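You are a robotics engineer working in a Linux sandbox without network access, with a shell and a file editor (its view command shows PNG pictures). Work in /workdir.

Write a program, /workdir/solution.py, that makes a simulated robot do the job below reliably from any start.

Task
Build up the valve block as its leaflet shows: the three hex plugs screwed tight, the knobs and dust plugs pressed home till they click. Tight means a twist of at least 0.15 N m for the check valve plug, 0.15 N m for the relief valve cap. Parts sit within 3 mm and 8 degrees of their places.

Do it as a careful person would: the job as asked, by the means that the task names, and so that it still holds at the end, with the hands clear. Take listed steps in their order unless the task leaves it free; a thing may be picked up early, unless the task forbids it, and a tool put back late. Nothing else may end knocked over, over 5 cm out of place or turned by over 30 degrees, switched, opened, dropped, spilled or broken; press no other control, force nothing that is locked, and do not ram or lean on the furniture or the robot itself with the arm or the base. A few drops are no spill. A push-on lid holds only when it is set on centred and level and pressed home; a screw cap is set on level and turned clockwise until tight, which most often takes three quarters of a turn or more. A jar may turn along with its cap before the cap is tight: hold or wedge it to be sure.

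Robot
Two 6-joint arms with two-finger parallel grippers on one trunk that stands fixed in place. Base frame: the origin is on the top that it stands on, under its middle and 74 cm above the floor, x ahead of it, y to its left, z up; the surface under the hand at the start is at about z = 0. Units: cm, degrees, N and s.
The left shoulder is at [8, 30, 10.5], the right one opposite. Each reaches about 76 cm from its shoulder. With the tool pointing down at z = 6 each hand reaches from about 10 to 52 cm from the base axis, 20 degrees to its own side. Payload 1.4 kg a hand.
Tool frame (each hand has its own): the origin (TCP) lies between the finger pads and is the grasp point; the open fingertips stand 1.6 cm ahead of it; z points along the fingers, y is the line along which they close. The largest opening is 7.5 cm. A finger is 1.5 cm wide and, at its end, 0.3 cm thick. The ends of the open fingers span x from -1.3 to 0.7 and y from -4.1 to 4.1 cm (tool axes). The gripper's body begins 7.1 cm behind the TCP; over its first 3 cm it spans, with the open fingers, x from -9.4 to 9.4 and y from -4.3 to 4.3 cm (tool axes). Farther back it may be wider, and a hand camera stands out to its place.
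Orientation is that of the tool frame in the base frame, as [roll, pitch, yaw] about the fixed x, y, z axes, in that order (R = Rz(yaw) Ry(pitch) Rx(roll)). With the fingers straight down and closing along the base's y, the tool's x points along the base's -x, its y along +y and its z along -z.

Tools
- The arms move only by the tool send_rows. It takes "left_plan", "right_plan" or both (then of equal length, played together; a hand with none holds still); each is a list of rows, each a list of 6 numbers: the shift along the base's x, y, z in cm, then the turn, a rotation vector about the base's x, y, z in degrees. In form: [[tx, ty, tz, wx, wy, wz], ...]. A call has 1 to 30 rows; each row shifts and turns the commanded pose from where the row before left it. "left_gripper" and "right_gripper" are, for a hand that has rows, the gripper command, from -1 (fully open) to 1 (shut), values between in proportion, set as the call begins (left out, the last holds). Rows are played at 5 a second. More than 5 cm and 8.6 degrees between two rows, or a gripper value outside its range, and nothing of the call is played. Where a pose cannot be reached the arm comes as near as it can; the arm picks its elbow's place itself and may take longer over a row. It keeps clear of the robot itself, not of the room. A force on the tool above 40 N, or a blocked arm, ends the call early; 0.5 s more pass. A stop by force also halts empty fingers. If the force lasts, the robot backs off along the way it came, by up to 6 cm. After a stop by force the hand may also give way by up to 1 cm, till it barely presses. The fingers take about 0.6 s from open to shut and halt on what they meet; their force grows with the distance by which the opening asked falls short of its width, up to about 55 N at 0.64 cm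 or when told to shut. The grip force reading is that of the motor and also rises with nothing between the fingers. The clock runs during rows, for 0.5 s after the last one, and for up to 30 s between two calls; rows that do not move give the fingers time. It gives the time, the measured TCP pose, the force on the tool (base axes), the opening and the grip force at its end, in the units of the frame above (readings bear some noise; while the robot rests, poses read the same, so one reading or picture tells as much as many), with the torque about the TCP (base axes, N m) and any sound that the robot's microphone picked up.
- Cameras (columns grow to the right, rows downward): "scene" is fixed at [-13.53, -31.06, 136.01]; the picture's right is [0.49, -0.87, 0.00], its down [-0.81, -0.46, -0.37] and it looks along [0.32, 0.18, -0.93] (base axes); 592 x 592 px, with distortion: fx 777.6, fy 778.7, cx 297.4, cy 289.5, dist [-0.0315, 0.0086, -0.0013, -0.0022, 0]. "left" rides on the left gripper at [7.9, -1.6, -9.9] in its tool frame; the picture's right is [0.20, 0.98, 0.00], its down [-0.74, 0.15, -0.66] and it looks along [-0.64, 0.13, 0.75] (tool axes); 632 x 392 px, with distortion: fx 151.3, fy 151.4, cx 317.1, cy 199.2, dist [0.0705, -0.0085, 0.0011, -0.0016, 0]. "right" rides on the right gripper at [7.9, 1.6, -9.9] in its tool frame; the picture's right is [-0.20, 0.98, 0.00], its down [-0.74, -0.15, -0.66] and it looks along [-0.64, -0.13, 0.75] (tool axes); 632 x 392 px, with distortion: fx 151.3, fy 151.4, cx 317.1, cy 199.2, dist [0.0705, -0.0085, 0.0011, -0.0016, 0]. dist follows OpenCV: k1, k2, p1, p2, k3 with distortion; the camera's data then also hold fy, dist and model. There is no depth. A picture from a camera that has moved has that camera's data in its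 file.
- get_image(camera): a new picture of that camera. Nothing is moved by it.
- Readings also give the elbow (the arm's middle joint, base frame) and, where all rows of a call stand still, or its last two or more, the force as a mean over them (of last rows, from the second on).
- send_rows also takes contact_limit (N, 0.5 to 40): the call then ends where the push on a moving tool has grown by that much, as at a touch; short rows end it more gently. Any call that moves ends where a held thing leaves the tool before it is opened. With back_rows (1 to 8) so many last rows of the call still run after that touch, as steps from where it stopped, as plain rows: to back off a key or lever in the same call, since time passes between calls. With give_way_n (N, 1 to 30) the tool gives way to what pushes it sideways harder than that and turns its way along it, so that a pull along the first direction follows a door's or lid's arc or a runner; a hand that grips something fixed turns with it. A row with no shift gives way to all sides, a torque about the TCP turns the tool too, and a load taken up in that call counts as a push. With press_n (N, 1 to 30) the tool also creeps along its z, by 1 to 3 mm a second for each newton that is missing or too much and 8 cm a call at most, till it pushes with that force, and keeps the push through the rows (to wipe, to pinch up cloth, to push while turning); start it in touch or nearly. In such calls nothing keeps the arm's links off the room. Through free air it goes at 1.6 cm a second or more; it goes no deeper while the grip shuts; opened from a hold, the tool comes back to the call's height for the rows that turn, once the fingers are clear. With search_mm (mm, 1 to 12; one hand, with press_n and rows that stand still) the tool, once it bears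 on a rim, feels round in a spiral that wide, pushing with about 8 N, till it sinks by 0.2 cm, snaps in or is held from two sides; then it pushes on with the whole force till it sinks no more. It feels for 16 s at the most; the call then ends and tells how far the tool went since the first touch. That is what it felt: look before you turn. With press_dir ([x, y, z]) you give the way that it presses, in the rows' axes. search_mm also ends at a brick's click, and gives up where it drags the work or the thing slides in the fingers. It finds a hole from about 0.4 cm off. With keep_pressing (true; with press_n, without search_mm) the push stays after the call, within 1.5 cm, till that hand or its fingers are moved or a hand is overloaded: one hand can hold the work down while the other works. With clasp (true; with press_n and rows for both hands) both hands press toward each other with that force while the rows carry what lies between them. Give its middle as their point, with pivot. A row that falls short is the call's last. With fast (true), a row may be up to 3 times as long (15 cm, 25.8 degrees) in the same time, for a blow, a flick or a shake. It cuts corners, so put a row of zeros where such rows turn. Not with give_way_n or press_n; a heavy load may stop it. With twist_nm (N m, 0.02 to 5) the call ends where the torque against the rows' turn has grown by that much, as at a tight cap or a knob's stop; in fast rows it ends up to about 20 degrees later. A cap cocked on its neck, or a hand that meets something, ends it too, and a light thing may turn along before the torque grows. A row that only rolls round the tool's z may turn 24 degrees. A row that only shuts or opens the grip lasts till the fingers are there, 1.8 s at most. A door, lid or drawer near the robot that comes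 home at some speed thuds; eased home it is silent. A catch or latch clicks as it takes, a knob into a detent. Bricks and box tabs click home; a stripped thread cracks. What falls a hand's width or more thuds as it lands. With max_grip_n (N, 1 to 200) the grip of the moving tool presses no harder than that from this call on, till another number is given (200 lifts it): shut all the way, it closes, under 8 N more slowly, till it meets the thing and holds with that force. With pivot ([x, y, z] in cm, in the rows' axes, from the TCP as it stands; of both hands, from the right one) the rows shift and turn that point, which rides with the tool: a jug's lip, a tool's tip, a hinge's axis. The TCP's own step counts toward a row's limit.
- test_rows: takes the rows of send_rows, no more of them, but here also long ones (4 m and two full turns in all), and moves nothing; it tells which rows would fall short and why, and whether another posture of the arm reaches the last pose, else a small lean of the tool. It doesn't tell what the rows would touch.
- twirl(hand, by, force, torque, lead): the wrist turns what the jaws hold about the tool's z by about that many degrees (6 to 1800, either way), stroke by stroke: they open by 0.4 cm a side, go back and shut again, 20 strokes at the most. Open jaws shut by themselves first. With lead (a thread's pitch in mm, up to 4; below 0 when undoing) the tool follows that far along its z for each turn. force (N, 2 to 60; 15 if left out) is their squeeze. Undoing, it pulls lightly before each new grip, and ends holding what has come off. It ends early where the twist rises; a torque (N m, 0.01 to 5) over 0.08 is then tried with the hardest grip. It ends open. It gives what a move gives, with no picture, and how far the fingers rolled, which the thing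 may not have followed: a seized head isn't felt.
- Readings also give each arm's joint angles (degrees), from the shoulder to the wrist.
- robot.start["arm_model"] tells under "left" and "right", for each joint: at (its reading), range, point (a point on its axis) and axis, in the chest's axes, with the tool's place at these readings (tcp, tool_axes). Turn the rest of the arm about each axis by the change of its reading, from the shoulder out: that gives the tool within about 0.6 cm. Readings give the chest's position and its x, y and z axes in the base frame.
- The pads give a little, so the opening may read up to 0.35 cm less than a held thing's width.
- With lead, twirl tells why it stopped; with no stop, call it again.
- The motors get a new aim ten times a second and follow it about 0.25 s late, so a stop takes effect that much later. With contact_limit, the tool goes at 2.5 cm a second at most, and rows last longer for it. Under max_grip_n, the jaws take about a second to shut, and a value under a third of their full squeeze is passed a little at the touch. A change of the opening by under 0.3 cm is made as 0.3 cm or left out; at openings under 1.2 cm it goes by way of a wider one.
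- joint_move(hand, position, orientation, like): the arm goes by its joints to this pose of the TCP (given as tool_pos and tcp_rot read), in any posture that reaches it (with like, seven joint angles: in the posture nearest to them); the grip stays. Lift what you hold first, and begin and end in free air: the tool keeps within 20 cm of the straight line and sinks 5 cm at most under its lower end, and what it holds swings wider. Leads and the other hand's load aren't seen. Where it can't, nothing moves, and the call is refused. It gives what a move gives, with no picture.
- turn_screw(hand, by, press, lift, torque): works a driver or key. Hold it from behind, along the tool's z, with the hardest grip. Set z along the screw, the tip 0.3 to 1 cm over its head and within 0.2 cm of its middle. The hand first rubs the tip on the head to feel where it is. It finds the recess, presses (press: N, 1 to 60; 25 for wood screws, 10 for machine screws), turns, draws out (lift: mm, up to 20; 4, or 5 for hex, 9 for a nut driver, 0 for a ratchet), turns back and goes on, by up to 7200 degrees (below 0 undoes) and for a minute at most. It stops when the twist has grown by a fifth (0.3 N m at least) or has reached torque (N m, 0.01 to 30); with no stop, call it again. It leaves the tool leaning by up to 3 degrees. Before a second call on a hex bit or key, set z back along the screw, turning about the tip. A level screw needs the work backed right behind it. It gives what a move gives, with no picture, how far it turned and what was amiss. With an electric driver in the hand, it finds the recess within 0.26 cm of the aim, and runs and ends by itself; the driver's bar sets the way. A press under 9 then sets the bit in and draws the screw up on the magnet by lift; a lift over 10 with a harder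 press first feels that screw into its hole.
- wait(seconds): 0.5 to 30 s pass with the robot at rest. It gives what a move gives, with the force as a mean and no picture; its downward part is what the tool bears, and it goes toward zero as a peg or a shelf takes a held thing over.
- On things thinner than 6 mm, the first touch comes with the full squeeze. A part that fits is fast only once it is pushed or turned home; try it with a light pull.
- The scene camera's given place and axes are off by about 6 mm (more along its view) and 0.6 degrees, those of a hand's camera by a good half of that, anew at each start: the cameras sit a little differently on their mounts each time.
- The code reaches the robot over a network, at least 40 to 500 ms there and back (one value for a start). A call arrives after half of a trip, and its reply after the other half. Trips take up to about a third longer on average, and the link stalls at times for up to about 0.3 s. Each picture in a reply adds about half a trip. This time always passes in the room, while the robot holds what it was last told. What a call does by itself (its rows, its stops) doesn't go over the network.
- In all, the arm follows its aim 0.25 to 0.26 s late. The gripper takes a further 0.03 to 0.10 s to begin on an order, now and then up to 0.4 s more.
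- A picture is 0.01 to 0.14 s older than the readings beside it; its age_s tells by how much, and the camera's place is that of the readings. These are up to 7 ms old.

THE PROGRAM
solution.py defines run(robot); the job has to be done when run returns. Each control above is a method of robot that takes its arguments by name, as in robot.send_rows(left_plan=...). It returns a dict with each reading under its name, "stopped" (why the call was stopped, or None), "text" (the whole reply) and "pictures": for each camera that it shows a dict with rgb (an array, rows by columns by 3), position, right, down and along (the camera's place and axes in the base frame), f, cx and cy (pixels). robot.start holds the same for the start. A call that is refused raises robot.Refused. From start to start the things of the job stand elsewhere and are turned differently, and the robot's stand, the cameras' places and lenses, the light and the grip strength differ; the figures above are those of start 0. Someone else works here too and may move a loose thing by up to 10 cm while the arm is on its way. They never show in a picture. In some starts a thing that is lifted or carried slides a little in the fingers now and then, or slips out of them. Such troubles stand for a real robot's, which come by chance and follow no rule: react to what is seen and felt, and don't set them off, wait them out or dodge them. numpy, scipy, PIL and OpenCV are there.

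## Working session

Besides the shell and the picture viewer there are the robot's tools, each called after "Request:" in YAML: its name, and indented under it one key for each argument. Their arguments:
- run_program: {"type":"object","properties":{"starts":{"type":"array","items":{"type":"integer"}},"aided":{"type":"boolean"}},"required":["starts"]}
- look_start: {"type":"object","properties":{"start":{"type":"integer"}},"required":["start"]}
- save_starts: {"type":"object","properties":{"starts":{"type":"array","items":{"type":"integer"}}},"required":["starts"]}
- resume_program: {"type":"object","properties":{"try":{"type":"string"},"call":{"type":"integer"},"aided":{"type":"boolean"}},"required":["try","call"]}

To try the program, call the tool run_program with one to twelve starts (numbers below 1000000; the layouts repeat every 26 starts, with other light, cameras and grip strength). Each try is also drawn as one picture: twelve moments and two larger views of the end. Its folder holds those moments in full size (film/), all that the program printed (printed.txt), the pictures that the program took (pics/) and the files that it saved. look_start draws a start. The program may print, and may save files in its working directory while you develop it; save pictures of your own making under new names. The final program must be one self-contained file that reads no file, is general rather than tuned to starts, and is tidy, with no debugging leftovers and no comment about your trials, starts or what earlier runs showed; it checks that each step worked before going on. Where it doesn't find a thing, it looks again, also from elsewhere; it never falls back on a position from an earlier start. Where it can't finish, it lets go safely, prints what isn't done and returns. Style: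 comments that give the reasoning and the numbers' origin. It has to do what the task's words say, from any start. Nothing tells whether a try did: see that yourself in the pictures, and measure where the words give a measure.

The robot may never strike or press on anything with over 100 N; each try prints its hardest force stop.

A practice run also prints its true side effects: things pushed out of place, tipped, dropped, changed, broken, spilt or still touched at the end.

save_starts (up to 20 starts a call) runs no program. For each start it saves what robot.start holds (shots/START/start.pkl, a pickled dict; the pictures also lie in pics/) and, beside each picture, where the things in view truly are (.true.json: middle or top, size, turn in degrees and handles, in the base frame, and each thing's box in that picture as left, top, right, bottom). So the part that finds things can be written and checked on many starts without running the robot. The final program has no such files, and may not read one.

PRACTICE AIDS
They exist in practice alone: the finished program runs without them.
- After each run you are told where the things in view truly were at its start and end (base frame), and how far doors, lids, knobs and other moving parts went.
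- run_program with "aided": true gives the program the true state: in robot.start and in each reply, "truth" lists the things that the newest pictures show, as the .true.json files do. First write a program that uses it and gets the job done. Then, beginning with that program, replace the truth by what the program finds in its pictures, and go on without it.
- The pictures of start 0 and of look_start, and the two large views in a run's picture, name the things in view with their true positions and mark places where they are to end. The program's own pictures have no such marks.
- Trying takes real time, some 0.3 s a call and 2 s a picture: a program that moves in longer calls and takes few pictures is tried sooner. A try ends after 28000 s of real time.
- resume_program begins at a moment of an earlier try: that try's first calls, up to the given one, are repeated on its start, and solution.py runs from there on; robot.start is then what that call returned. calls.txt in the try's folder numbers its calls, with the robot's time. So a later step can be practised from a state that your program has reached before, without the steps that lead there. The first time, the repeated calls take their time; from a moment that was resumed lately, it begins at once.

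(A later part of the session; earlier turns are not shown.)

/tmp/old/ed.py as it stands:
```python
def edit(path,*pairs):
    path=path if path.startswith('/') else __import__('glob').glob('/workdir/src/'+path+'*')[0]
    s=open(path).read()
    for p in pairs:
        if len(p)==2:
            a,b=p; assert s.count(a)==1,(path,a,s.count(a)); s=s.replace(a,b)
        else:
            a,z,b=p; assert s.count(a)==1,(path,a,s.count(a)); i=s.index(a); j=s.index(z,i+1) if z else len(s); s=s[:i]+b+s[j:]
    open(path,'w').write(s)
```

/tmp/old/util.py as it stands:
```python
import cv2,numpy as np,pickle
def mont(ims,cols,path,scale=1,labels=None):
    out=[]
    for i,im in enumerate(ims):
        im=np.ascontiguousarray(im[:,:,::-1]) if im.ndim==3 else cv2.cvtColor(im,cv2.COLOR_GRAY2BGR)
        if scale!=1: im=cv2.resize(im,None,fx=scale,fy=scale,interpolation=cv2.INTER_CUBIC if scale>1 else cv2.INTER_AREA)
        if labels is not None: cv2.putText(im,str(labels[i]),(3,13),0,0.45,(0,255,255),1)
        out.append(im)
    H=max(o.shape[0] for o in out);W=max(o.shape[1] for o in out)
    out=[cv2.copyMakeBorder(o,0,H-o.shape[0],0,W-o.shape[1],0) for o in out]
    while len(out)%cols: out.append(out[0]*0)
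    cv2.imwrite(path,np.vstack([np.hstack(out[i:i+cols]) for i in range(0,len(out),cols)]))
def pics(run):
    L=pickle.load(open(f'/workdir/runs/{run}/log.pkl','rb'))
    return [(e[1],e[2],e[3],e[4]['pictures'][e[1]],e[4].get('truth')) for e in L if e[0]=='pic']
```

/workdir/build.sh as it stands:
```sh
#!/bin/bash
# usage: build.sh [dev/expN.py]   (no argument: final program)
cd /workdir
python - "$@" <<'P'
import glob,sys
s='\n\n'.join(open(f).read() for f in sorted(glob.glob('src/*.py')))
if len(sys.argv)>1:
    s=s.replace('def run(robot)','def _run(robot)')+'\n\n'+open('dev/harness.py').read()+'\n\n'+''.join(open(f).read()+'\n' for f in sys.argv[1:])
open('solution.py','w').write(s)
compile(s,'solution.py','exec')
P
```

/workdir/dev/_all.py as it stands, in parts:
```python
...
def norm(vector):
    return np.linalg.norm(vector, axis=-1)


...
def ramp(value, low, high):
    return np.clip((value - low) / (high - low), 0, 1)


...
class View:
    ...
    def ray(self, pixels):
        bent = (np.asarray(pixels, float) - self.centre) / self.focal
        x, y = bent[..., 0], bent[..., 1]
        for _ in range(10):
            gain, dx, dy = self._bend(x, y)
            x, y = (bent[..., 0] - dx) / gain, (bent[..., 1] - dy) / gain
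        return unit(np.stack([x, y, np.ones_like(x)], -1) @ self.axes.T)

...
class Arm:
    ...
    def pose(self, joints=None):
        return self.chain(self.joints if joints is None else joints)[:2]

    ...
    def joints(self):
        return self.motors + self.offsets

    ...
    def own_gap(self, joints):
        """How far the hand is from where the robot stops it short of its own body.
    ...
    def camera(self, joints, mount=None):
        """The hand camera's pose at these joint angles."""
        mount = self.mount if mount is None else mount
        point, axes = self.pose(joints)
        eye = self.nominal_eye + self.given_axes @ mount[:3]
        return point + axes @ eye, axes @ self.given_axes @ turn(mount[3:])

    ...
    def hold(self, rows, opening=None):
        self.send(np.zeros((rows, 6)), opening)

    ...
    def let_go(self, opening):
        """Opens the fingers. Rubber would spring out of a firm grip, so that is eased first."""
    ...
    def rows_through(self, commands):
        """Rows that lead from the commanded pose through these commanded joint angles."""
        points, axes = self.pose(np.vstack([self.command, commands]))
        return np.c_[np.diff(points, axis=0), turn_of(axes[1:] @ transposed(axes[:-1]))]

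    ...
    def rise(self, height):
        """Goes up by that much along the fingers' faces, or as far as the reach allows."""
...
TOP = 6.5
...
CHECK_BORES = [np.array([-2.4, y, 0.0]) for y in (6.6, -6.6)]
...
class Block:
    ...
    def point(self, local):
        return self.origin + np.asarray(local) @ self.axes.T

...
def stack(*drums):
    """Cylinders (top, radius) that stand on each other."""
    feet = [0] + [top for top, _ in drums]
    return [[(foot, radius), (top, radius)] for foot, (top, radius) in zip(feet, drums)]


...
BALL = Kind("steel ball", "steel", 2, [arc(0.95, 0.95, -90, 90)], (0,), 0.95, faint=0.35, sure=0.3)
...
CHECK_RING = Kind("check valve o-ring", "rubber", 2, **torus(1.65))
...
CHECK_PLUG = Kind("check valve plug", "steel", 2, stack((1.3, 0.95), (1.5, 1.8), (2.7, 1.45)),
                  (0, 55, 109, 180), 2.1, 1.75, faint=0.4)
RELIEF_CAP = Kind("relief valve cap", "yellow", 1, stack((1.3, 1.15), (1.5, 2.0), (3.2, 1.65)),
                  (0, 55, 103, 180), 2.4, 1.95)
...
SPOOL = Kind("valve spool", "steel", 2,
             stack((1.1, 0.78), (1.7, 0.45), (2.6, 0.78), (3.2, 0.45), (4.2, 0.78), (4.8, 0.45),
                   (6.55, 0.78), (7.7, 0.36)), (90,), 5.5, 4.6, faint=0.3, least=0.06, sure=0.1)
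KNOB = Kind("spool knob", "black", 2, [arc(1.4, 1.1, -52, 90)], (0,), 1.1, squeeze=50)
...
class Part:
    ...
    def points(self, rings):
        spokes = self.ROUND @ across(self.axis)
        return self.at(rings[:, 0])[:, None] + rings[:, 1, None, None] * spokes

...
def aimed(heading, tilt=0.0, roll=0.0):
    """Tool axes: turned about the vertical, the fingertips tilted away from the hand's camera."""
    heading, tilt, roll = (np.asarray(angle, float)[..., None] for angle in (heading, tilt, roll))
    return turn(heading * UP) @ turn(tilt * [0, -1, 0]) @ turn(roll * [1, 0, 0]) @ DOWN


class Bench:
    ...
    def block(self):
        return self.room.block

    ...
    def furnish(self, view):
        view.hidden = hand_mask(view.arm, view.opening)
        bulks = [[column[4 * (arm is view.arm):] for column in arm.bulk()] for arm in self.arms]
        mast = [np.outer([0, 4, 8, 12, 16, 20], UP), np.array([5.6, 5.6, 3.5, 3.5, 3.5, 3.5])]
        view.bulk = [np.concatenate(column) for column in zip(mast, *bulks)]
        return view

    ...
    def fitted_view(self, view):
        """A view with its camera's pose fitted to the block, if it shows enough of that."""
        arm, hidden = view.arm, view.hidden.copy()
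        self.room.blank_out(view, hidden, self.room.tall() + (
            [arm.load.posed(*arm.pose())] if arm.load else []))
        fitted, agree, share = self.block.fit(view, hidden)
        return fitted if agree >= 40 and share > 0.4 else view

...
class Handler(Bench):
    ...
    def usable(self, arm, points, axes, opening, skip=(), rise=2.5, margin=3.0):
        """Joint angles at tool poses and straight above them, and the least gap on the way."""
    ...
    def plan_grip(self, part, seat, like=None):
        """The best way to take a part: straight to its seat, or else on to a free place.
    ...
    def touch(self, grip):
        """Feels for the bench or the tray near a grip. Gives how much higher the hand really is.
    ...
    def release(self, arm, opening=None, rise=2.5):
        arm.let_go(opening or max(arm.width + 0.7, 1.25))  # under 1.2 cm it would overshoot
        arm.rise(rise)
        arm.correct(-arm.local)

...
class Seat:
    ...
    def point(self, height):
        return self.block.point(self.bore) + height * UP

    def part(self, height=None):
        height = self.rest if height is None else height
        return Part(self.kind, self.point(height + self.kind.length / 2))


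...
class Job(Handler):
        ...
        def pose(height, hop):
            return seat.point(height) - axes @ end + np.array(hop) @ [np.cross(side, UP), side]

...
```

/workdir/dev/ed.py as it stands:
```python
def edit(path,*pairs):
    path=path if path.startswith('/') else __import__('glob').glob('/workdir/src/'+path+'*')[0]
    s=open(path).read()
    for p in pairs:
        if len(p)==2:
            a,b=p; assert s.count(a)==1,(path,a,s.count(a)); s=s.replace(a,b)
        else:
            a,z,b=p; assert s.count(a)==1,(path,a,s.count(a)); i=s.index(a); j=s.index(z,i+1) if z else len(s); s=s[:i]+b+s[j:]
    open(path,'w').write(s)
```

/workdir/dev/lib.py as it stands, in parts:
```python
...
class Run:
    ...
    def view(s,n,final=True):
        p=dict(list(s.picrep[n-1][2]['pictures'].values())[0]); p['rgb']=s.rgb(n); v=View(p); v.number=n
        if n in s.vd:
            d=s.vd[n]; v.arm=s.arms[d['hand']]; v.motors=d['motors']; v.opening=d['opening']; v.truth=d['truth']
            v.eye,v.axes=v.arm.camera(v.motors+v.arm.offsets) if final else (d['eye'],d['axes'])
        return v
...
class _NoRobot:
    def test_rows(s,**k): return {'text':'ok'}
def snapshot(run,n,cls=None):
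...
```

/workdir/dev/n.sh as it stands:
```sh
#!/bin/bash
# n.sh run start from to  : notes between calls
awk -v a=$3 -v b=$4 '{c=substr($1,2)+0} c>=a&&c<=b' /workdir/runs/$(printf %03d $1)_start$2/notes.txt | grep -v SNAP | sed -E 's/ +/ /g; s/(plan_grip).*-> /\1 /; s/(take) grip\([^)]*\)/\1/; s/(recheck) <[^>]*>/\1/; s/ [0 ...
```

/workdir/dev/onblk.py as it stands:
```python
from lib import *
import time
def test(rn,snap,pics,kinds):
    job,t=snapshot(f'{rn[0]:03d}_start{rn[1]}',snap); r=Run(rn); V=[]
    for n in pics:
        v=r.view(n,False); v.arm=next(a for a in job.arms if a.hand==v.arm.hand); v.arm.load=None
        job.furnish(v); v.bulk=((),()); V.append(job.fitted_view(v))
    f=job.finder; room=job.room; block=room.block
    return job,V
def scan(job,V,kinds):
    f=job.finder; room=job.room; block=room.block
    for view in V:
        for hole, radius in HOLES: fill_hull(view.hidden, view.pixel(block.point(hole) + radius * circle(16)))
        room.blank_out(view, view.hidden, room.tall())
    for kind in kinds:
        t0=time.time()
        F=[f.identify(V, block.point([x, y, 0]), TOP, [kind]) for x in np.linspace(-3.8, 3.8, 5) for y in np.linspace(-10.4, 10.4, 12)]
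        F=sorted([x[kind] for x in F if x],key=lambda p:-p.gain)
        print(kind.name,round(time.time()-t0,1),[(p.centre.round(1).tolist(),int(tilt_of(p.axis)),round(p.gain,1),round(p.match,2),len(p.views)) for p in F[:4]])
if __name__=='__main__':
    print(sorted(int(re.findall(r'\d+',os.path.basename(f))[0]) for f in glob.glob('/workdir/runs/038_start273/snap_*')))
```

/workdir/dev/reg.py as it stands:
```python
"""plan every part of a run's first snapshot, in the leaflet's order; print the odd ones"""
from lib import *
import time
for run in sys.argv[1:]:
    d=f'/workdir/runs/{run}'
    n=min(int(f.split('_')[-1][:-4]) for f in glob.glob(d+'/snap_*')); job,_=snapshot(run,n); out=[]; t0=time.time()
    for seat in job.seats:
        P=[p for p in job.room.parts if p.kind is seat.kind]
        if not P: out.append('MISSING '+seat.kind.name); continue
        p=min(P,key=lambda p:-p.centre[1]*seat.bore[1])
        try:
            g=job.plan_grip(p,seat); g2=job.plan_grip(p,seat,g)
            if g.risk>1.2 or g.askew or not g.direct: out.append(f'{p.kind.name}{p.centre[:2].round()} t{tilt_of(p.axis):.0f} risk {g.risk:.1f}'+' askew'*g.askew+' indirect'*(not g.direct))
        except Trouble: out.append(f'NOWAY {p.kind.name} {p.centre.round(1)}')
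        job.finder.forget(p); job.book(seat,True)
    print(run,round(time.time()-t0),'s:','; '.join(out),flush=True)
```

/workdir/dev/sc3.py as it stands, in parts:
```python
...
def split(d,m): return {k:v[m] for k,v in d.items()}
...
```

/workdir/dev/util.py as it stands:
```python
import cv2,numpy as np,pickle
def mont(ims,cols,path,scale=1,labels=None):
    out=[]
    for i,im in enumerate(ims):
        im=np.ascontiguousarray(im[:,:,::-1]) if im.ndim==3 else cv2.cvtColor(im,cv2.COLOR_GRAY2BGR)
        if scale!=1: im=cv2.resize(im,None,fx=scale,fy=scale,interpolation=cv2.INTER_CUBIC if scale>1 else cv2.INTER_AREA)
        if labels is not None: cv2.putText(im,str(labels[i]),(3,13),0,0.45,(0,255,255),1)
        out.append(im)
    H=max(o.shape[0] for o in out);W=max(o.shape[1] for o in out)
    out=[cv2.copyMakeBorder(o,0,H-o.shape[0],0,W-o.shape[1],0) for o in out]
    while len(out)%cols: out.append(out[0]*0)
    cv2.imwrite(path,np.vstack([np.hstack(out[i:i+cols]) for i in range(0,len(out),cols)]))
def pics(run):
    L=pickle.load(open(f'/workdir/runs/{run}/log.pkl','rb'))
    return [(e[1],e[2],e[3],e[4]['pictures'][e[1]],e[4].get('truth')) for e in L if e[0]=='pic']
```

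```bash
cd /workdir; cat src/30_block.py
```

```text
# ---------------------------------------------------------------------------------------------
# The block, and the calibration of the hands against it
# ---------------------------------------------------------------------------------------------

# The block's frame: origin in the middle of its top, y along its length toward the red port.
# All sizes were measured in the hand cameras' pictures.
TOP = 6.5
BLOCK_HALF = np.array([5.19, 11.79])
CHECK_BORES = [np.array([-2.4, y, 0.0]) for y in (6.6, -6.6)]
RELIEF_BORE = np.array([-2.4, 0.0, 0.0])
SPOOL_BORES = [np.array([2.7, y, 0.0]) for y in (3.3, -3.3)]
PORTS = {"red": np.array([2.7, 9.5, 0.0]), "blue": np.array([2.7, -9.5, 0.0])}
SEAT = 0.52  # depth of the O-ring seats round the three valve bores
# All the openings, with the radii of their seats or coloured rims.
HOLES = list(zip([*CHECK_BORES, RELIEF_BORE, *SPOOL_BORES, *PORTS.values()],
                 (1.75, 1.75, 1.95, 0.95, 0.95, 1.65, 1.65)))
# Weights of red, green and blue. Metal and the fingers stand out from the brown bench by hue.
CHANNELS = dict(light=np.ones(3) / 3, dark=-np.ones(3) / 3, red=[1, -1, 0], blue=[-1, 0, 1],
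                metal=[-7 / 6, 1 / 3, 11 / 6], finger=[-5 / 6, -1 / 3, 1 / 6], wood=[1, 1, -1.5])


def channel(view, name):
    """The picture as one number a pixel, which is high on what the name says."""
    if name not in view.cache:
        view.cache[name] = view.rgb @ np.float32(CHANNELS[name])
    return view.cache[name]


class Outline:
    """Points on a thing's edges, with each edge's direction, its outside and its channel."""

    def __init__(self):
        self.points, self.along, self.outward = (np.zeros((0, 3)) for _ in range(3))
        self.channels = np.zeros(0, str)

    def add(self, points, along, outward, name):
        self.points = np.vstack([self.points, points])
        self.along = np.vstack([self.along, np.broadcast_to(along, points.shape)])
        self.outward = np.vstack([self.outward, np.broadcast_to(outward, points.shape)])
        self.channels = np.r_[self.channels, [name] * len(points)]

    def posed(self, origin, axes):
        other = copy.copy(self)
        other.points = origin + self.points @ axes.T
        other.along, other.outward = self.along @ axes.T, self.outward @ axes.T
        return other

    def search(self, view, reach):
        """For each point the edge within reach (px) across it: its pixel, normal and contrast."""
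        pixels = view.pixel(self.points)
        along = view.pixel(self.points + 0.02 * self.along) - pixels
        normal = unit(np.c_[along[:, 1], -along[:, 0]])
        outward = view.pixel(self.points + 0.05 * self.outward) - pixels
        normal *= np.sign((outward * normal).sum(1))[:, None]
        steps = np.arange(-reach - 1, reach + 1.01, 0.25)
        track = pixels[:, None] + normal[:, None] * steps[:, None]
        profile = np.zeros(track.shape[:2])
        for name in set(self.channels):
            profile[self.channels == name] = sample(channel(view, name),
                                                    track[self.channels == name])
        fall, steps = profile[:, :-6] - profile[:, 6:], steps[3:-3]
        contrast = fall / (sample(channel(view, "light"), track)[:, 3:-3] + 15)
        best = (contrast * np.exp(-0.5 * (steps / reach) ** 2)).argmax(1)
        each = np.arange(len(best))
        for _ in range(4):  # climb to the slope's own peak
            best = np.clip(best, 1, len(steps) - 2)
            best = best + np.sign(fall[each, best + 1] - fall[each, best - 1]).astype(int) * (
                np.maximum(fall[each, best + 1], fall[each, best - 1]) > fall[each, best])
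        best = np.clip(best, 1, len(steps) - 2)
        before, peak, after = (fall[each, best + i] for i in (-1, 0, 1))
        fine = np.clip(0.5 * (before - after) / np.minimum(before - 2 * peak + after, -1e-6), -1, 1)
        return pixels + normal * (steps[best] + 0.25 * fine)[:, None], normal, contrast[each, best]


def block_outline():
    outline, ring = Outline(), circle(24)
    tangent = np.cross(UP, ring)
    for name, port in PORTS.items():
        outline.add(port + 1.55 * ring, tangent, ring, name)
        outline.add(port + 1.03 * ring, tangent, -ring, name)
    for bore in SPOOL_BORES:
        outline.add(bore - 0.1 * UP + 0.83 * ring, tangent, ring, "dark")
    for bore, radius in zip(CHECK_BORES + [RELIEF_BORE], (1.05, 1.05, 1.25)):
        outline.add(bore - SEAT * UP + radius * ring, tangent, ring, "dark")
    for across, count in ((0, 40), (1, 20)):
        normal, along = np.eye(3)[across], np.eye(3)[1 - across]
        run = np.linspace(-1, 1, count)[:, None] * (BLOCK_HALF[1 - across] - 0.5) * along
        for sign in (-1, 1):
            outline.add(run + sign * BLOCK_HALF[across] * normal, along, sign * normal, "metal")
    outline.points[:, 2] -= 0.1 + 0.013 * outline.points[:, 0]  # where the edges' middles show
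    return outline


def finger_outline(opening):
    """The fingers' edges as the hand's own camera sees them, in the tool frame."""
    def front_edge(z, sign):
        return np.c_[FRONT + 0.028 * (TIP - z), sign * (opening / 2 + finger_at(z)[1]), z]

    def back_edge(z, sign):
        flare = np.interp(-z, [-0.5, 1.0, 2.5], [-0.035, 0.02, 0.11])
        return np.c_[finger_at(z)[0], sign * (opening / 2 + flare), z]

    outline = Outline()
    for sign in (-1, 1):
        z = np.linspace(1.3, -4.2, 24)
        outline.add(front_edge(z, sign), (front_edge(z + 0.02, sign) - front_edge(z, sign)) * 50,
                    [0, sign, 0], "finger")
        outline.add(np.tile([0.61, sign * (opening / 2 + 0.1), 1.57], (3, 1)), [0, 1, 0], UP,
                    "finger")
        if opening > 4.5:  # only then does the camera look at both inner faces
            z = np.linspace(1.3, -2.4, 14)
            outline.add(back_edge(z, sign), (back_edge(z + 0.02, sign) - back_edge(z, sign)) * 50,
                        [0, -sign, 0], "finger")
    return outline


def fill_hull(mask, pixels):
    hull = cv2.convexHull(np.clip(pixels, -2000, 2000).astype(np.float32))
    cv2.fillConvexPoly(mask, np.round(hull * 16).astype(np.int32), 1, shift=4)


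def hand_mask(arm, opening, grow=2):
    """The pixels of a hand camera that its own hand covers."""
    local = arm.in_tool(arm.lens)
    mask = np.zeros(local.rgb.shape[:2], np.uint8)
    for sign in (-1, 1):
        levels = [[[x, sign * (opening / 2 + y), z] for x in (FRONT + 0.028 * (TIP - z), back)
                   for y in (0, thick)] for z, back, thick in FINGER]
        for upper, lower in zip(levels, levels[1:]):
            fill_hull(mask, local.pixel(upper + lower))
    fill_hull(mask, local.pixel([[x, y, z] for x in (1.0, -9.4) for y in (-6.2, 6.2)
                                 for z in (-5.4, -9.0, -13.0)]))
    return cv2.dilate(mask, np.ones((2 * grow + 1,) * 2, np.uint8)) if grow else mask


def lookup(mask, pixels):
    """A mask's values at pixels; pixels outside take the nearest border's."""
    index = np.clip(np.round(pixels).astype(int), 0, np.array(mask.shape[1::-1]) - 1)
    return mask[index[..., 1], index[..., 0]]


class Block:
    """The block's pose, and the fit of a camera's pose to its edges."""

    OUTLINE = block_outline()

    def __init__(self, x, y, heading):
        self.place(x, y, heading)

    def place(self, x, y, heading):
        self.origin, self.heading = np.array([x, y, TOP]), heading
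        self.axes = turn([0, 0, heading])
        self.outline = self.OUTLINE.posed(self.origin, self.axes)

    def point(self, local):
        return self.origin + np.asarray(local) @ self.axes.T

    def local(self, point):
        return (np.asarray(point) - self.origin) @ self.axes

    def in_sight(self, view, hidden=None):
        """Which outline points the view can show; a seat's rim hides the near side of a bore."""
        points = self.outline.points
        seen = view.holds(points)
        if hidden is not None:
            seen &= lookup(hidden, view.pixel(points)) == 0
        toward = (view.eye - points) / np.maximum(view.eye[2] - points[:, 2:], 0.1)
        slant = (toward * self.outline.outward).sum(1)
        return seen & ~((points[:, 2] < TOP - 0.4) & (slant > 0.8))

    def fit(self, view, hidden=None, reaches=(4, 2.5, 1.5), spread=(0.15, 0.4)):
        """Moves the camera till the outline lies on the picture's edges.

        spread is how far (cm, degrees) its pose may be off. Gives the moved view, the number
        of points that agree to 0.7 px, and their share of those in sight.
        """
        start, step = view, np.zeros(6)
        scale = np.repeat(spread, 3)
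        for reach in reaches:
            seen = self.in_sight(view, hidden)
            found, normal, contrast = self.outline.search(view, reach)
            use = seen & (contrast > 0.08)
            if use.sum() < 30:
                return start, 0, 0.0
            points, found, normal = self.outline.points[use], found[use], normal[use]

            def misfit(trial):
                off = ((start.moved(trial, start.eye).pixel(points) - found) * normal).sum(1)
                soft = reach / 5
                return np.r_[np.sign(off) * soft * np.sqrt(np.log1p((off / soft) ** 2)),
                             0.5 * trial / scale]

            step = least_squares(misfit, step, x_scale=scale, max_nfev=12).x
            view = start.moved(step, start.eye)
        agree = int((np.abs(((view.pixel(points) - found) * normal).sum(1)) < 0.7).sum())
        return view, agree, agree / seen.sum()


def blobs(mask, least):
    count, _, stats, centres = cv2.connectedComponentsWithStats(mask.astype(np.uint8))
    return [centres[i] for i in range(1, count) if stats[i, cv2.CC_STAT_AREA] >= least]


def spot_block(view, hidden=None):
    """The block as this view's camera pose puts it, or None.

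    Each red and blue spot about as far apart as the ports is tried against the whole outline.
    """
    light = channel(view, "light") + 15
    spots = {}
    for name, level in (("red", 0.5), ("blue", 0.25)):
        mask = cv2.morphologyEx((channel(view, name) / light > level).astype(np.uint8),
                                cv2.MORPH_CLOSE, np.ones((3, 3), np.uint8))
        places = [view.ground(centre, TOP) for centre in blobs(mask, 12)]
        spots[name] = [place for place in places if 5 < place[0] < 45]
    best, most = None, 0
    for red in spots["red"]:
        for blue in spots["blue"]:
            if abs(norm(red - blue) - norm(PORTS["red"] - PORTS["blue"])) > 3.5:
                continue
            heading = np.degrees(np.arctan2(blue[0] - red[0], red[1] - blue[1]))
            middle = (red + blue) / 2 - turn([0, 0, heading]) @ [PORTS["red"][0], 0, 0]
            block = Block(*middle[:2], heading)
            fitted, agree, share = block.fit(view, hidden, (7, 5, 3, 2, 1.5), (1.0, 2.0))
            if share > 0.5 and agree > max(most, 130):
                best, most = (block, fitted), agree
    return best


def fit_mount(arm, views):
    """Finds how the camera sits on its mount from the fingers' edges in its pictures.

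    The mounts scatter by about 0.25 cm across the view, 0.5 cm along it and 0.25 degrees.
    """
    scale = np.array([0.25, 0.25, 0.55, 0.25, 0.25, 0.25])
    outlines = [finger_outline(view.opening) for view in views]

    def contrast(mount):
        total = 0.0
        for view, outline in zip(views, outlines):
            local = arm.in_tool(view, mount)
            pixels = local.pixel(outline.points)
            out = 2.0 * unit(local.pixel(outline.points + 0.05 * outline.outward) - pixels)
            inner, outer = (-sample(channel(view, "finger"), pixels + s * out) for s in (-1, 1))
            total += np.clip((outer - inner) / (outer + inner + 10), -0.25, 0.25).sum()
        return total

    mount = max(([x, y, z, 0, 0, 0] for x in np.arange(-0.75, 0.8, 0.25)
                 for y in np.arange(-0.75, 0.8, 0.25) for z in np.arange(-1.2, 1.3, 0.4)),
                key=lambda trial: contrast(np.array(trial, float)))
    mount = np.array(mount, float)
    for reach in (5, 3, 2, 1.5):
        edges = [outline.search(arm.in_tool(view, mount), reach)
                 for view, outline in zip(views, outlines)]

        def misfit(trial):
            off = [((arm.in_tool(view, trial).pixel(outline.points) - found) * normal).sum(1)
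                   [strength > 0.15] for view, outline, (found, normal, strength)
                   in zip(views, outlines, edges)]
            return np.concatenate(off + [0.5 * trial / scale])

        mount = least_squares(misfit, mount, x_scale=scale, loss="cauchy", f_scale=reach / 4).x
    arm.mount = mount


def calibrate(arms, block, sightings):
    """Fits the arms' errors and the block's pose to all fitted views of the block.

    A sighting is (arm, motor angles, camera position and axes in the block's frame). An arm's
    errors are its joints' offsets and the TCP's shift in the rest posture. What is left after
    this fit is about 0.06 cm and 0.16 degrees.
    """
    # Their usual sizes: degrees at the wrist, but only millimetres at the TCP.
    usual = np.array([0.25, 0.35, 0.5, 2.5, 1.3, 4.0, 0.2, 0.2, 0.2])
    stacks = []
    for arm in arms:
        own = [sighting[1:] for sighting in sightings if sighting[0] is arm]
        stacks.append([np.array(column) for column in zip(*own)])

    def adopt(trial):
        for arm, errors in zip(arms, trial[3:].reshape(-1, 9)):
            arm.offsets, arm.shift = errors[:6], np.zeros(3)
            arm.shift = arm.rest_point + errors[6:] - arm.pose(arm.rest + arm.offsets)[0]

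    def misfit(trial):
        adopt(trial)
        origin, axes = np.r_[trial[:2], TOP], turn([0, 0, trial[2]])
        parts = [(trial[3:].reshape(-1, 9) / usual).ravel()]
        for arm, stack in zip(arms, stacks):
            if stack:
                motors, eyes, looks = stack
                eye, look = arm.camera(motors + arm.offsets)
                far = np.maximum(norm(eyes) / 18, 1)[:, None] ** 2
                parts.append(((origin + eyes @ axes.T - eye) / (0.08 * far)).ravel())
                parts.append((turn_of(axes @ looks @ transposed(look)) / (0.22 * far)).ravel())
        return np.concatenate(parts)

    guess = np.concatenate([block.origin[:2], [block.heading]] + [
        np.r_[arm.offsets, arm.pose(arm.rest + arm.offsets)[0] - arm.rest_point] for arm in arms])
    found = least_squares(misfit, guess, loss="soft_l1", f_scale=2.0).x
    block.place(*found[:3])
    adopt(found)
```

```bash
cd /workdir/dev; export OMP_NUM_THREADS=1; cat > t11.py <<'P'
from onblk import *
# false finds on an empty block top: calibration views (several sides), first snapshot
for rn in [(38,276),(38,286),(38,31)]:
    r=Run(rn); d=r.dir
    n=min(int(f.split('_')[-1][:-4]) for f in glob.glob(d+'/snap_*'))
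    c=[(norm(r.view(k,True).eye-r.block.origin),k) for k in range(7,19) if k in r.vd]
    pics=[k for _,k in sorted(c)[:4]]
    job,t=snapshot(r.name,n); V=[]
    for k in pics:
        v=r.view(k,True); v.arm=next(a for a in job.arms if a.hand==v.arm.hand); job.furnish(v); v.bulk=((),()); V.append(job.fitted_view(v))
    print(rn,[round(x[0]) for x in sorted(c)[:4]]); scan(job,V,[BALL,CHECK_PLUG,KNOB,CHECK_RING,RELIEF_CAP])
P
time python t11.py; W=200 ./n.sh 38 278 560 700 | cut -c1-170 | grep -n "look_at\|STOCK\|!!" | head -20
```

```text
(38, 276) [17, 17, 18, 18]
steel ball 1.7 [([28.6, -10.0, 7.4], 0, np.float64(0.2), np.float64(0.31), 1), ([28.7, 9.1, 7.4], 0, np.float64(0.2), np.float64(0.29), 2), ([28.7, 9.1, 7.4], 0, np.float64(0.1), np.float64(0.33), 3), ([28.3, -9.4, 7.4], 0, np.float64(0.1), np.float64(0.24), 1)]
check valve plug 12.0 []
spool knob 1.5 []
check valve o-ring 1.5 []
relief valve cap 10.9 []
(38, 286) [15, 16, 17, 18]
steel ball 1.6 [([29.3, 9.6, 7.4], 0, np.float64(0.1), np.float64(0.4), 2), ([29.4, 9.5, 7.4], 0, np.float64(0.1), np.float64(0.33), 2), ([29.5, 9.5, 7.4], 0, np.float64(0.1), np.float64(0.24), 3)]
check valve plug 12.6 [([29.3, 9.1, 8.1], 55, np.float64(0.4), np.float64(0.23), 2)]
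spool knob 1.5 []
check valve o-ring 1.5 []
relief valve cap 10.9 []
(38, 31) [17, 17, 17, 18]
steel ball 1.4 [([29.3, 9.7, 7.4], 0, np.float64(0.2), np.float64(0.31), 2), ([29.4, 9.7, 7.4], 0, np.float64(0.2), np.float64(0.26), 2), ([29.4, 9.7, 7.4], 0, np.float64(0.2), np.float64(0.34), 2), ([23.2, -0.5, 7.4], 0, np.float64(0.1), np.float64(0.23), 1)]
check valve plug 11.4 []
spool knob 1.4 []
check valve o-ring 1.4 []
relief valve cap 9.8 []
real	1m23.168s
user	1m22.866s
sys	0m0.122s
```

```bash
cd /workdir/dev; export OMP_NUM_THREADS=1; cp -r ../src ../src_pre039; python - <<'P'
from ed import edit
edit('10',('''"""Builds up the valve block in the order of its leaflet.

Units are cm, degrees and N. A pose is a position and a rotation matrix in the base frame.
"""''','''"""Builds up the valve block in the order of its leaflet.

The holes leave about a millimetre of room, while the arms' readings are off by several. So each
arm is first calibrated against the block with its hand camera. Then the bench is surveyed, and
each part is looked at again, taken, stood upright if need be, lowered into its hole and checked
there by sight, feel or sound. A step that fails is tried anew from a fresh look.

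Units are cm, degrees and N. A pose is a position and a rotation matrix in the base frame.
"""'''))
edit('20',('''        way_there = np.linspace(self.joints, path[0], 6)[1:-1]
''',None,'''        # The direct way there may itself meet the body; then it is tried with the arm unfolded.
        for via in ((self.joints + path[0]) / 2, np.r_[path[0, 0], self.rest[1:5], path[0, 5]]):
            way = np.vstack([np.linspace(self.joints, via, 4)[1:], np.linspace(via, path[0], 4)[1:3]])
            rows = self.rows_through(np.vstack([way, path]) - self.offsets)
            text = self.robot.test_rows(**{self.hand + "_plan": rows.round(3).tolist()})["text"]
            short = re.findall(r"\\d+", text.split("(")[0]) if "fall short" in text else []
            early = [int(row) <= len(way) for row in short]
            if all(early) or not any(early):
                break
        return all(early)
'''),
('''            way = np.vstack([np.linspace(self.joints, via, 4)[1:], np.linspace(via, path[0], 4)[1:3]])
''','''            way = np.vstack([np.linspace(self.joints, via, 4), np.linspace(via, path[0], 4)[1:]])[1:-1]
'''),
('''            way = np.vstack([np.linspace(self.joints, via, 4), np.linspace(via, path[0], 4)[1:]])[1:-1]
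''','''            way = np.vstack(np.linspace([self.joints, via], [via, path[0]], 4)[1:].swapaxes(0, 1))
            way = way[:-1]
'''),
('''            way = np.vstack(np.linspace([self.joints, via], [via, path[0]], 4)[1:].swapaxes(0, 1))
            way = way[:-1]
''','''            way = [*np.linspace(self.joints, via, 4)[1:], *np.linspace(via, path[0], 4)[1:-1]]
'''))
edit('40',('''        maps.update(black=np.maximum(grey * (1 - ramp(lighter, 0.1, 0.5)), dark),
                    rubber=np.maximum(ramp(groove, 0.15, 0.5) * plain * ramp(pale, -0.3, -0.1), dark),
''','''        groove = ramp(groove, 0.15, 0.5) * plain * ramp(pale, -0.3, -0.1)
        maps.update(black=np.maximum(grey * (1 - ramp(lighter, 0.1, 0.5)), dark),
                    rubber=np.maximum(groove, dark),
'''),
('''            facets = np.stack([points[:-1], beside[:-1], beside[1:], points[1:]], 2).reshape(-1, 4, 3)
''','''            facets = np.vstack(np.stack([points[:-1], beside[:-1], beside[1:], points[1:]], 2))
'''))
edit('50',('It leans back by 18 degrees on a stand 20 cm deep.','It leans back by 18 degrees on a deep stand.'))
edit('55',('''    spots = block.point([[x, y, -TOP] for x in (-15, -13, -11, 10, 12, 14) for y in range(-14, 15, 2)])
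''','''    spots = block.point(list(product((-15, -13, -11, 10, 12, 14), range(-14, 15, 2), [-TOP])))
'''),
('''            best = max(best, (score.max() / len(points), *(cell * self.STEP + self.corner), heading))
''','''            best = max(best, (score.max(), *(cell * self.STEP + self.corner), heading))
'''),
('''        """Tries a kind all over the block's top, with all that belongs there blanked out."""
''','''        """Tries a kind all over the block's top, with all that belongs there blanked out.

        The block's own edges score up to 0.4 in several views, and more in a single one.
        """
'''),
('''        finds = [find for find in finds if find and find[kind].match > max(kind.sure, 0.3)]
''','''        finds = [find for find in finds
                 if find and find[kind].gain > 0.6 and len(find[kind].views) > 1]
'''))
edit('60',('''"""What the hand's camera would see from a posture; only its own hand counts as in the way."""''','''"""What the hand's camera would see from a posture, with only its own hand in the way."""'''))
edit('70',('''            part.centre = part.centre - self.touch(grip) * (view.arm is arm) * ray * [1, 1, 0] / ray[2]
''','''            higher = self.touch(grip) * (view.arm is arm)
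            part.centre = part.centre - higher * ray * [1, 1, 0] / ray[2]
'''),
('''        arm.let_go(opening or max(arm.width + 0.7, 1.25))  # under 1.2 cm it would overshoot
        arm.rise(rise)
''','''        """Lets go and gets clear. Fingers that have jammed against a seat's wall close a little."""
        arm.let_go(max(opening or arm.width + 0.7, 1.25))  # under 1.2 cm they would overshoot
        low = arm.pose()[0][2]
        arm.rise(rise)
        if arm.pose()[0][2] < low + 0.3 * rise and arm.force[2] < -arm.FRICTION:
            arm.hold(4, arm.width - 0.4)
            arm.rise(rise)
'''))
edit('80',('(BALL, CHECK_BORES, -0.2, -0.55, -0.2, -4.95)','(BALL, CHECK_BORES, 0.0, -0.2, 0.4, -4.95)'),
('''        self.release(arm, rise=4.0 if seat.kind is SPOOL else 2.5)
''','''        room = 0.45 if seat.rim < 0 else 0.7  # down in an O-ring's seat there is little of it
        self.release(arm, arm.width + room, 4.0 if seat.kind is SPOOL else 2.5)
'''),
('''            joints, gaps = self.usable(arm, np.tile(point, (len(angles), 1)), aimed(outward + angles),
                                       opening, self.room.fitted[-1:], 1.8)
''','''            joints, gaps = self.usable(arm, np.tile(point, (len(angles), 1)),
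                                       aimed(outward + angles), opening, self.room.fitted[-1:], 1.8)
'''),
('''                trouble = new
''','''                trouble = new
                print(f"Setback with the {seat.kind.name}: {trouble}.")
'''))
P
python lint.py | grep -v "attr? grip"; python - <<'P'
from lib import *
r=Run((38,303))
# how releases went: rise and force after each let_go
import collections
for rn in [303,27,31,273,274,276,278,286,288,289]:
    r=Run((38,rn)); L=r.log; out=[]
    for i,(n,k,q) in enumerate(L[:-1]):
        if n=='send_rows' and k.get('max_grip_n')==200:
            h='left' if 'left_plan' in k else 'right'
            j=i-1
            while h+'_tool_pos' not in L[j][2]: j-=1
            dz=q[h+'_tool_pos'][2]-L[j][2][h+'_tool_pos'][2]; cz=sum(x[2] for x in k[h+'_plan'])
            if cz>1 and (dz<1.2 or q[h+'_wrist_force'][2]<-7.5): out.append((i,round(cz,1),round(dz,1),q[h+'_wrist_force'][2],q[h+'_width']))
    print(rn,out)
P
```

```text
unused []
long []
303 [(118, 1.7, 0.2, -11.2, 2.34)]
27 []
31 []
273 []
274 []
276 [(144, 1.8, 0.1, -13.2, 2.24)]
278 []
286 []
288 []
289 []
```

```bash
cd /workdir/dev; export OMP_NUM_THREADS=1; (python reg.py 038_start27 038_start273 038_start286 > /tmp/r1.txt 2>&1 &) ; python reg.py 038_start278 038_start289 037_start277 ; sleep 5; cat /tmp/r1.txt; python - <<'P'
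from lib import *
job,t=snapshot('038_start27',1039)
seat=next(s for s in job.seats if not s.done)
part=[p for p in job.room.parts if p.kind is seat.kind][0]
class R:
    n=0
    def test_rows(s,**k):
        s.n+=1; rows=np.array(list(k.values())[0]); print(len(rows),norm(rows[:,:3]).sum(),norm(rows[:,3:]).sum())
        return {'text':"left hand would fall short: row 4, 5, 6, 7, 8, 9, 10 (row 4: x" if s.n==1 else 'ok'}
for a in job.arms: a.robot=R()
g=job.plan_grip(part,seat); a=g.arm; p0=g.joints[1]
via=np.r_[p0[0],a.rest[1:5],p0[5]]
print(a.own_gap(np.linspace(a.joints,p0,7)),a.own_gap(np.linspace(a.joints,via,7)),a.own_gap(np.linspace(via,p0,7)))
P
```

```text
038_start278 16 s: return spring[37. 37.] t0 risk 1.3
038_start289 23 s: steel ball[ 25. -13.] t0 risk 1.8 askew; steel ball[ 49. -26.] t0 risk 2.0; check spring[13. 31.] t0 risk 2.9
037_start277 24 s: relief poppet[14. 26.] t0 risk 1.9; steel ball[ 46. -12.] t0 risk 1.7 askew
038_start27 24 s: steel ball[22. 18.] t0 risk 1.5; relief spring[45. 41.] t90 risk 1.3 indirect; red dust plug[14. 31.] t0 risk 1.2 askew indirect
038_start273 16 s: steel ball[ 28. -33.] t0 risk 1.7 askew
038_start286 22 s: check valve plug[24. 13.] t55 risk 1.8 askew indirect; return spring[33.  9.] t0 risk 1.4
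11 21.245485041797867 111.74833751969761
11 51.199800192110274 140.40530186461044
[ 6.46  5.07  3.09 -0.05 -1.67 -0.75  0.29] [ 6.46  9.    7.66  7.2   8.08 10.17 12.94] [12.94 12.11 10.68  8.74  6.38  3.35  0.29]
```

```bash
cd /workdir; ./build.sh; wc solution.py; grep -n "pickle\|open(\|truth" solution.py; cp solution.py dev/final_039.py
```

```text
  3080  18915 154869 solution.py
```

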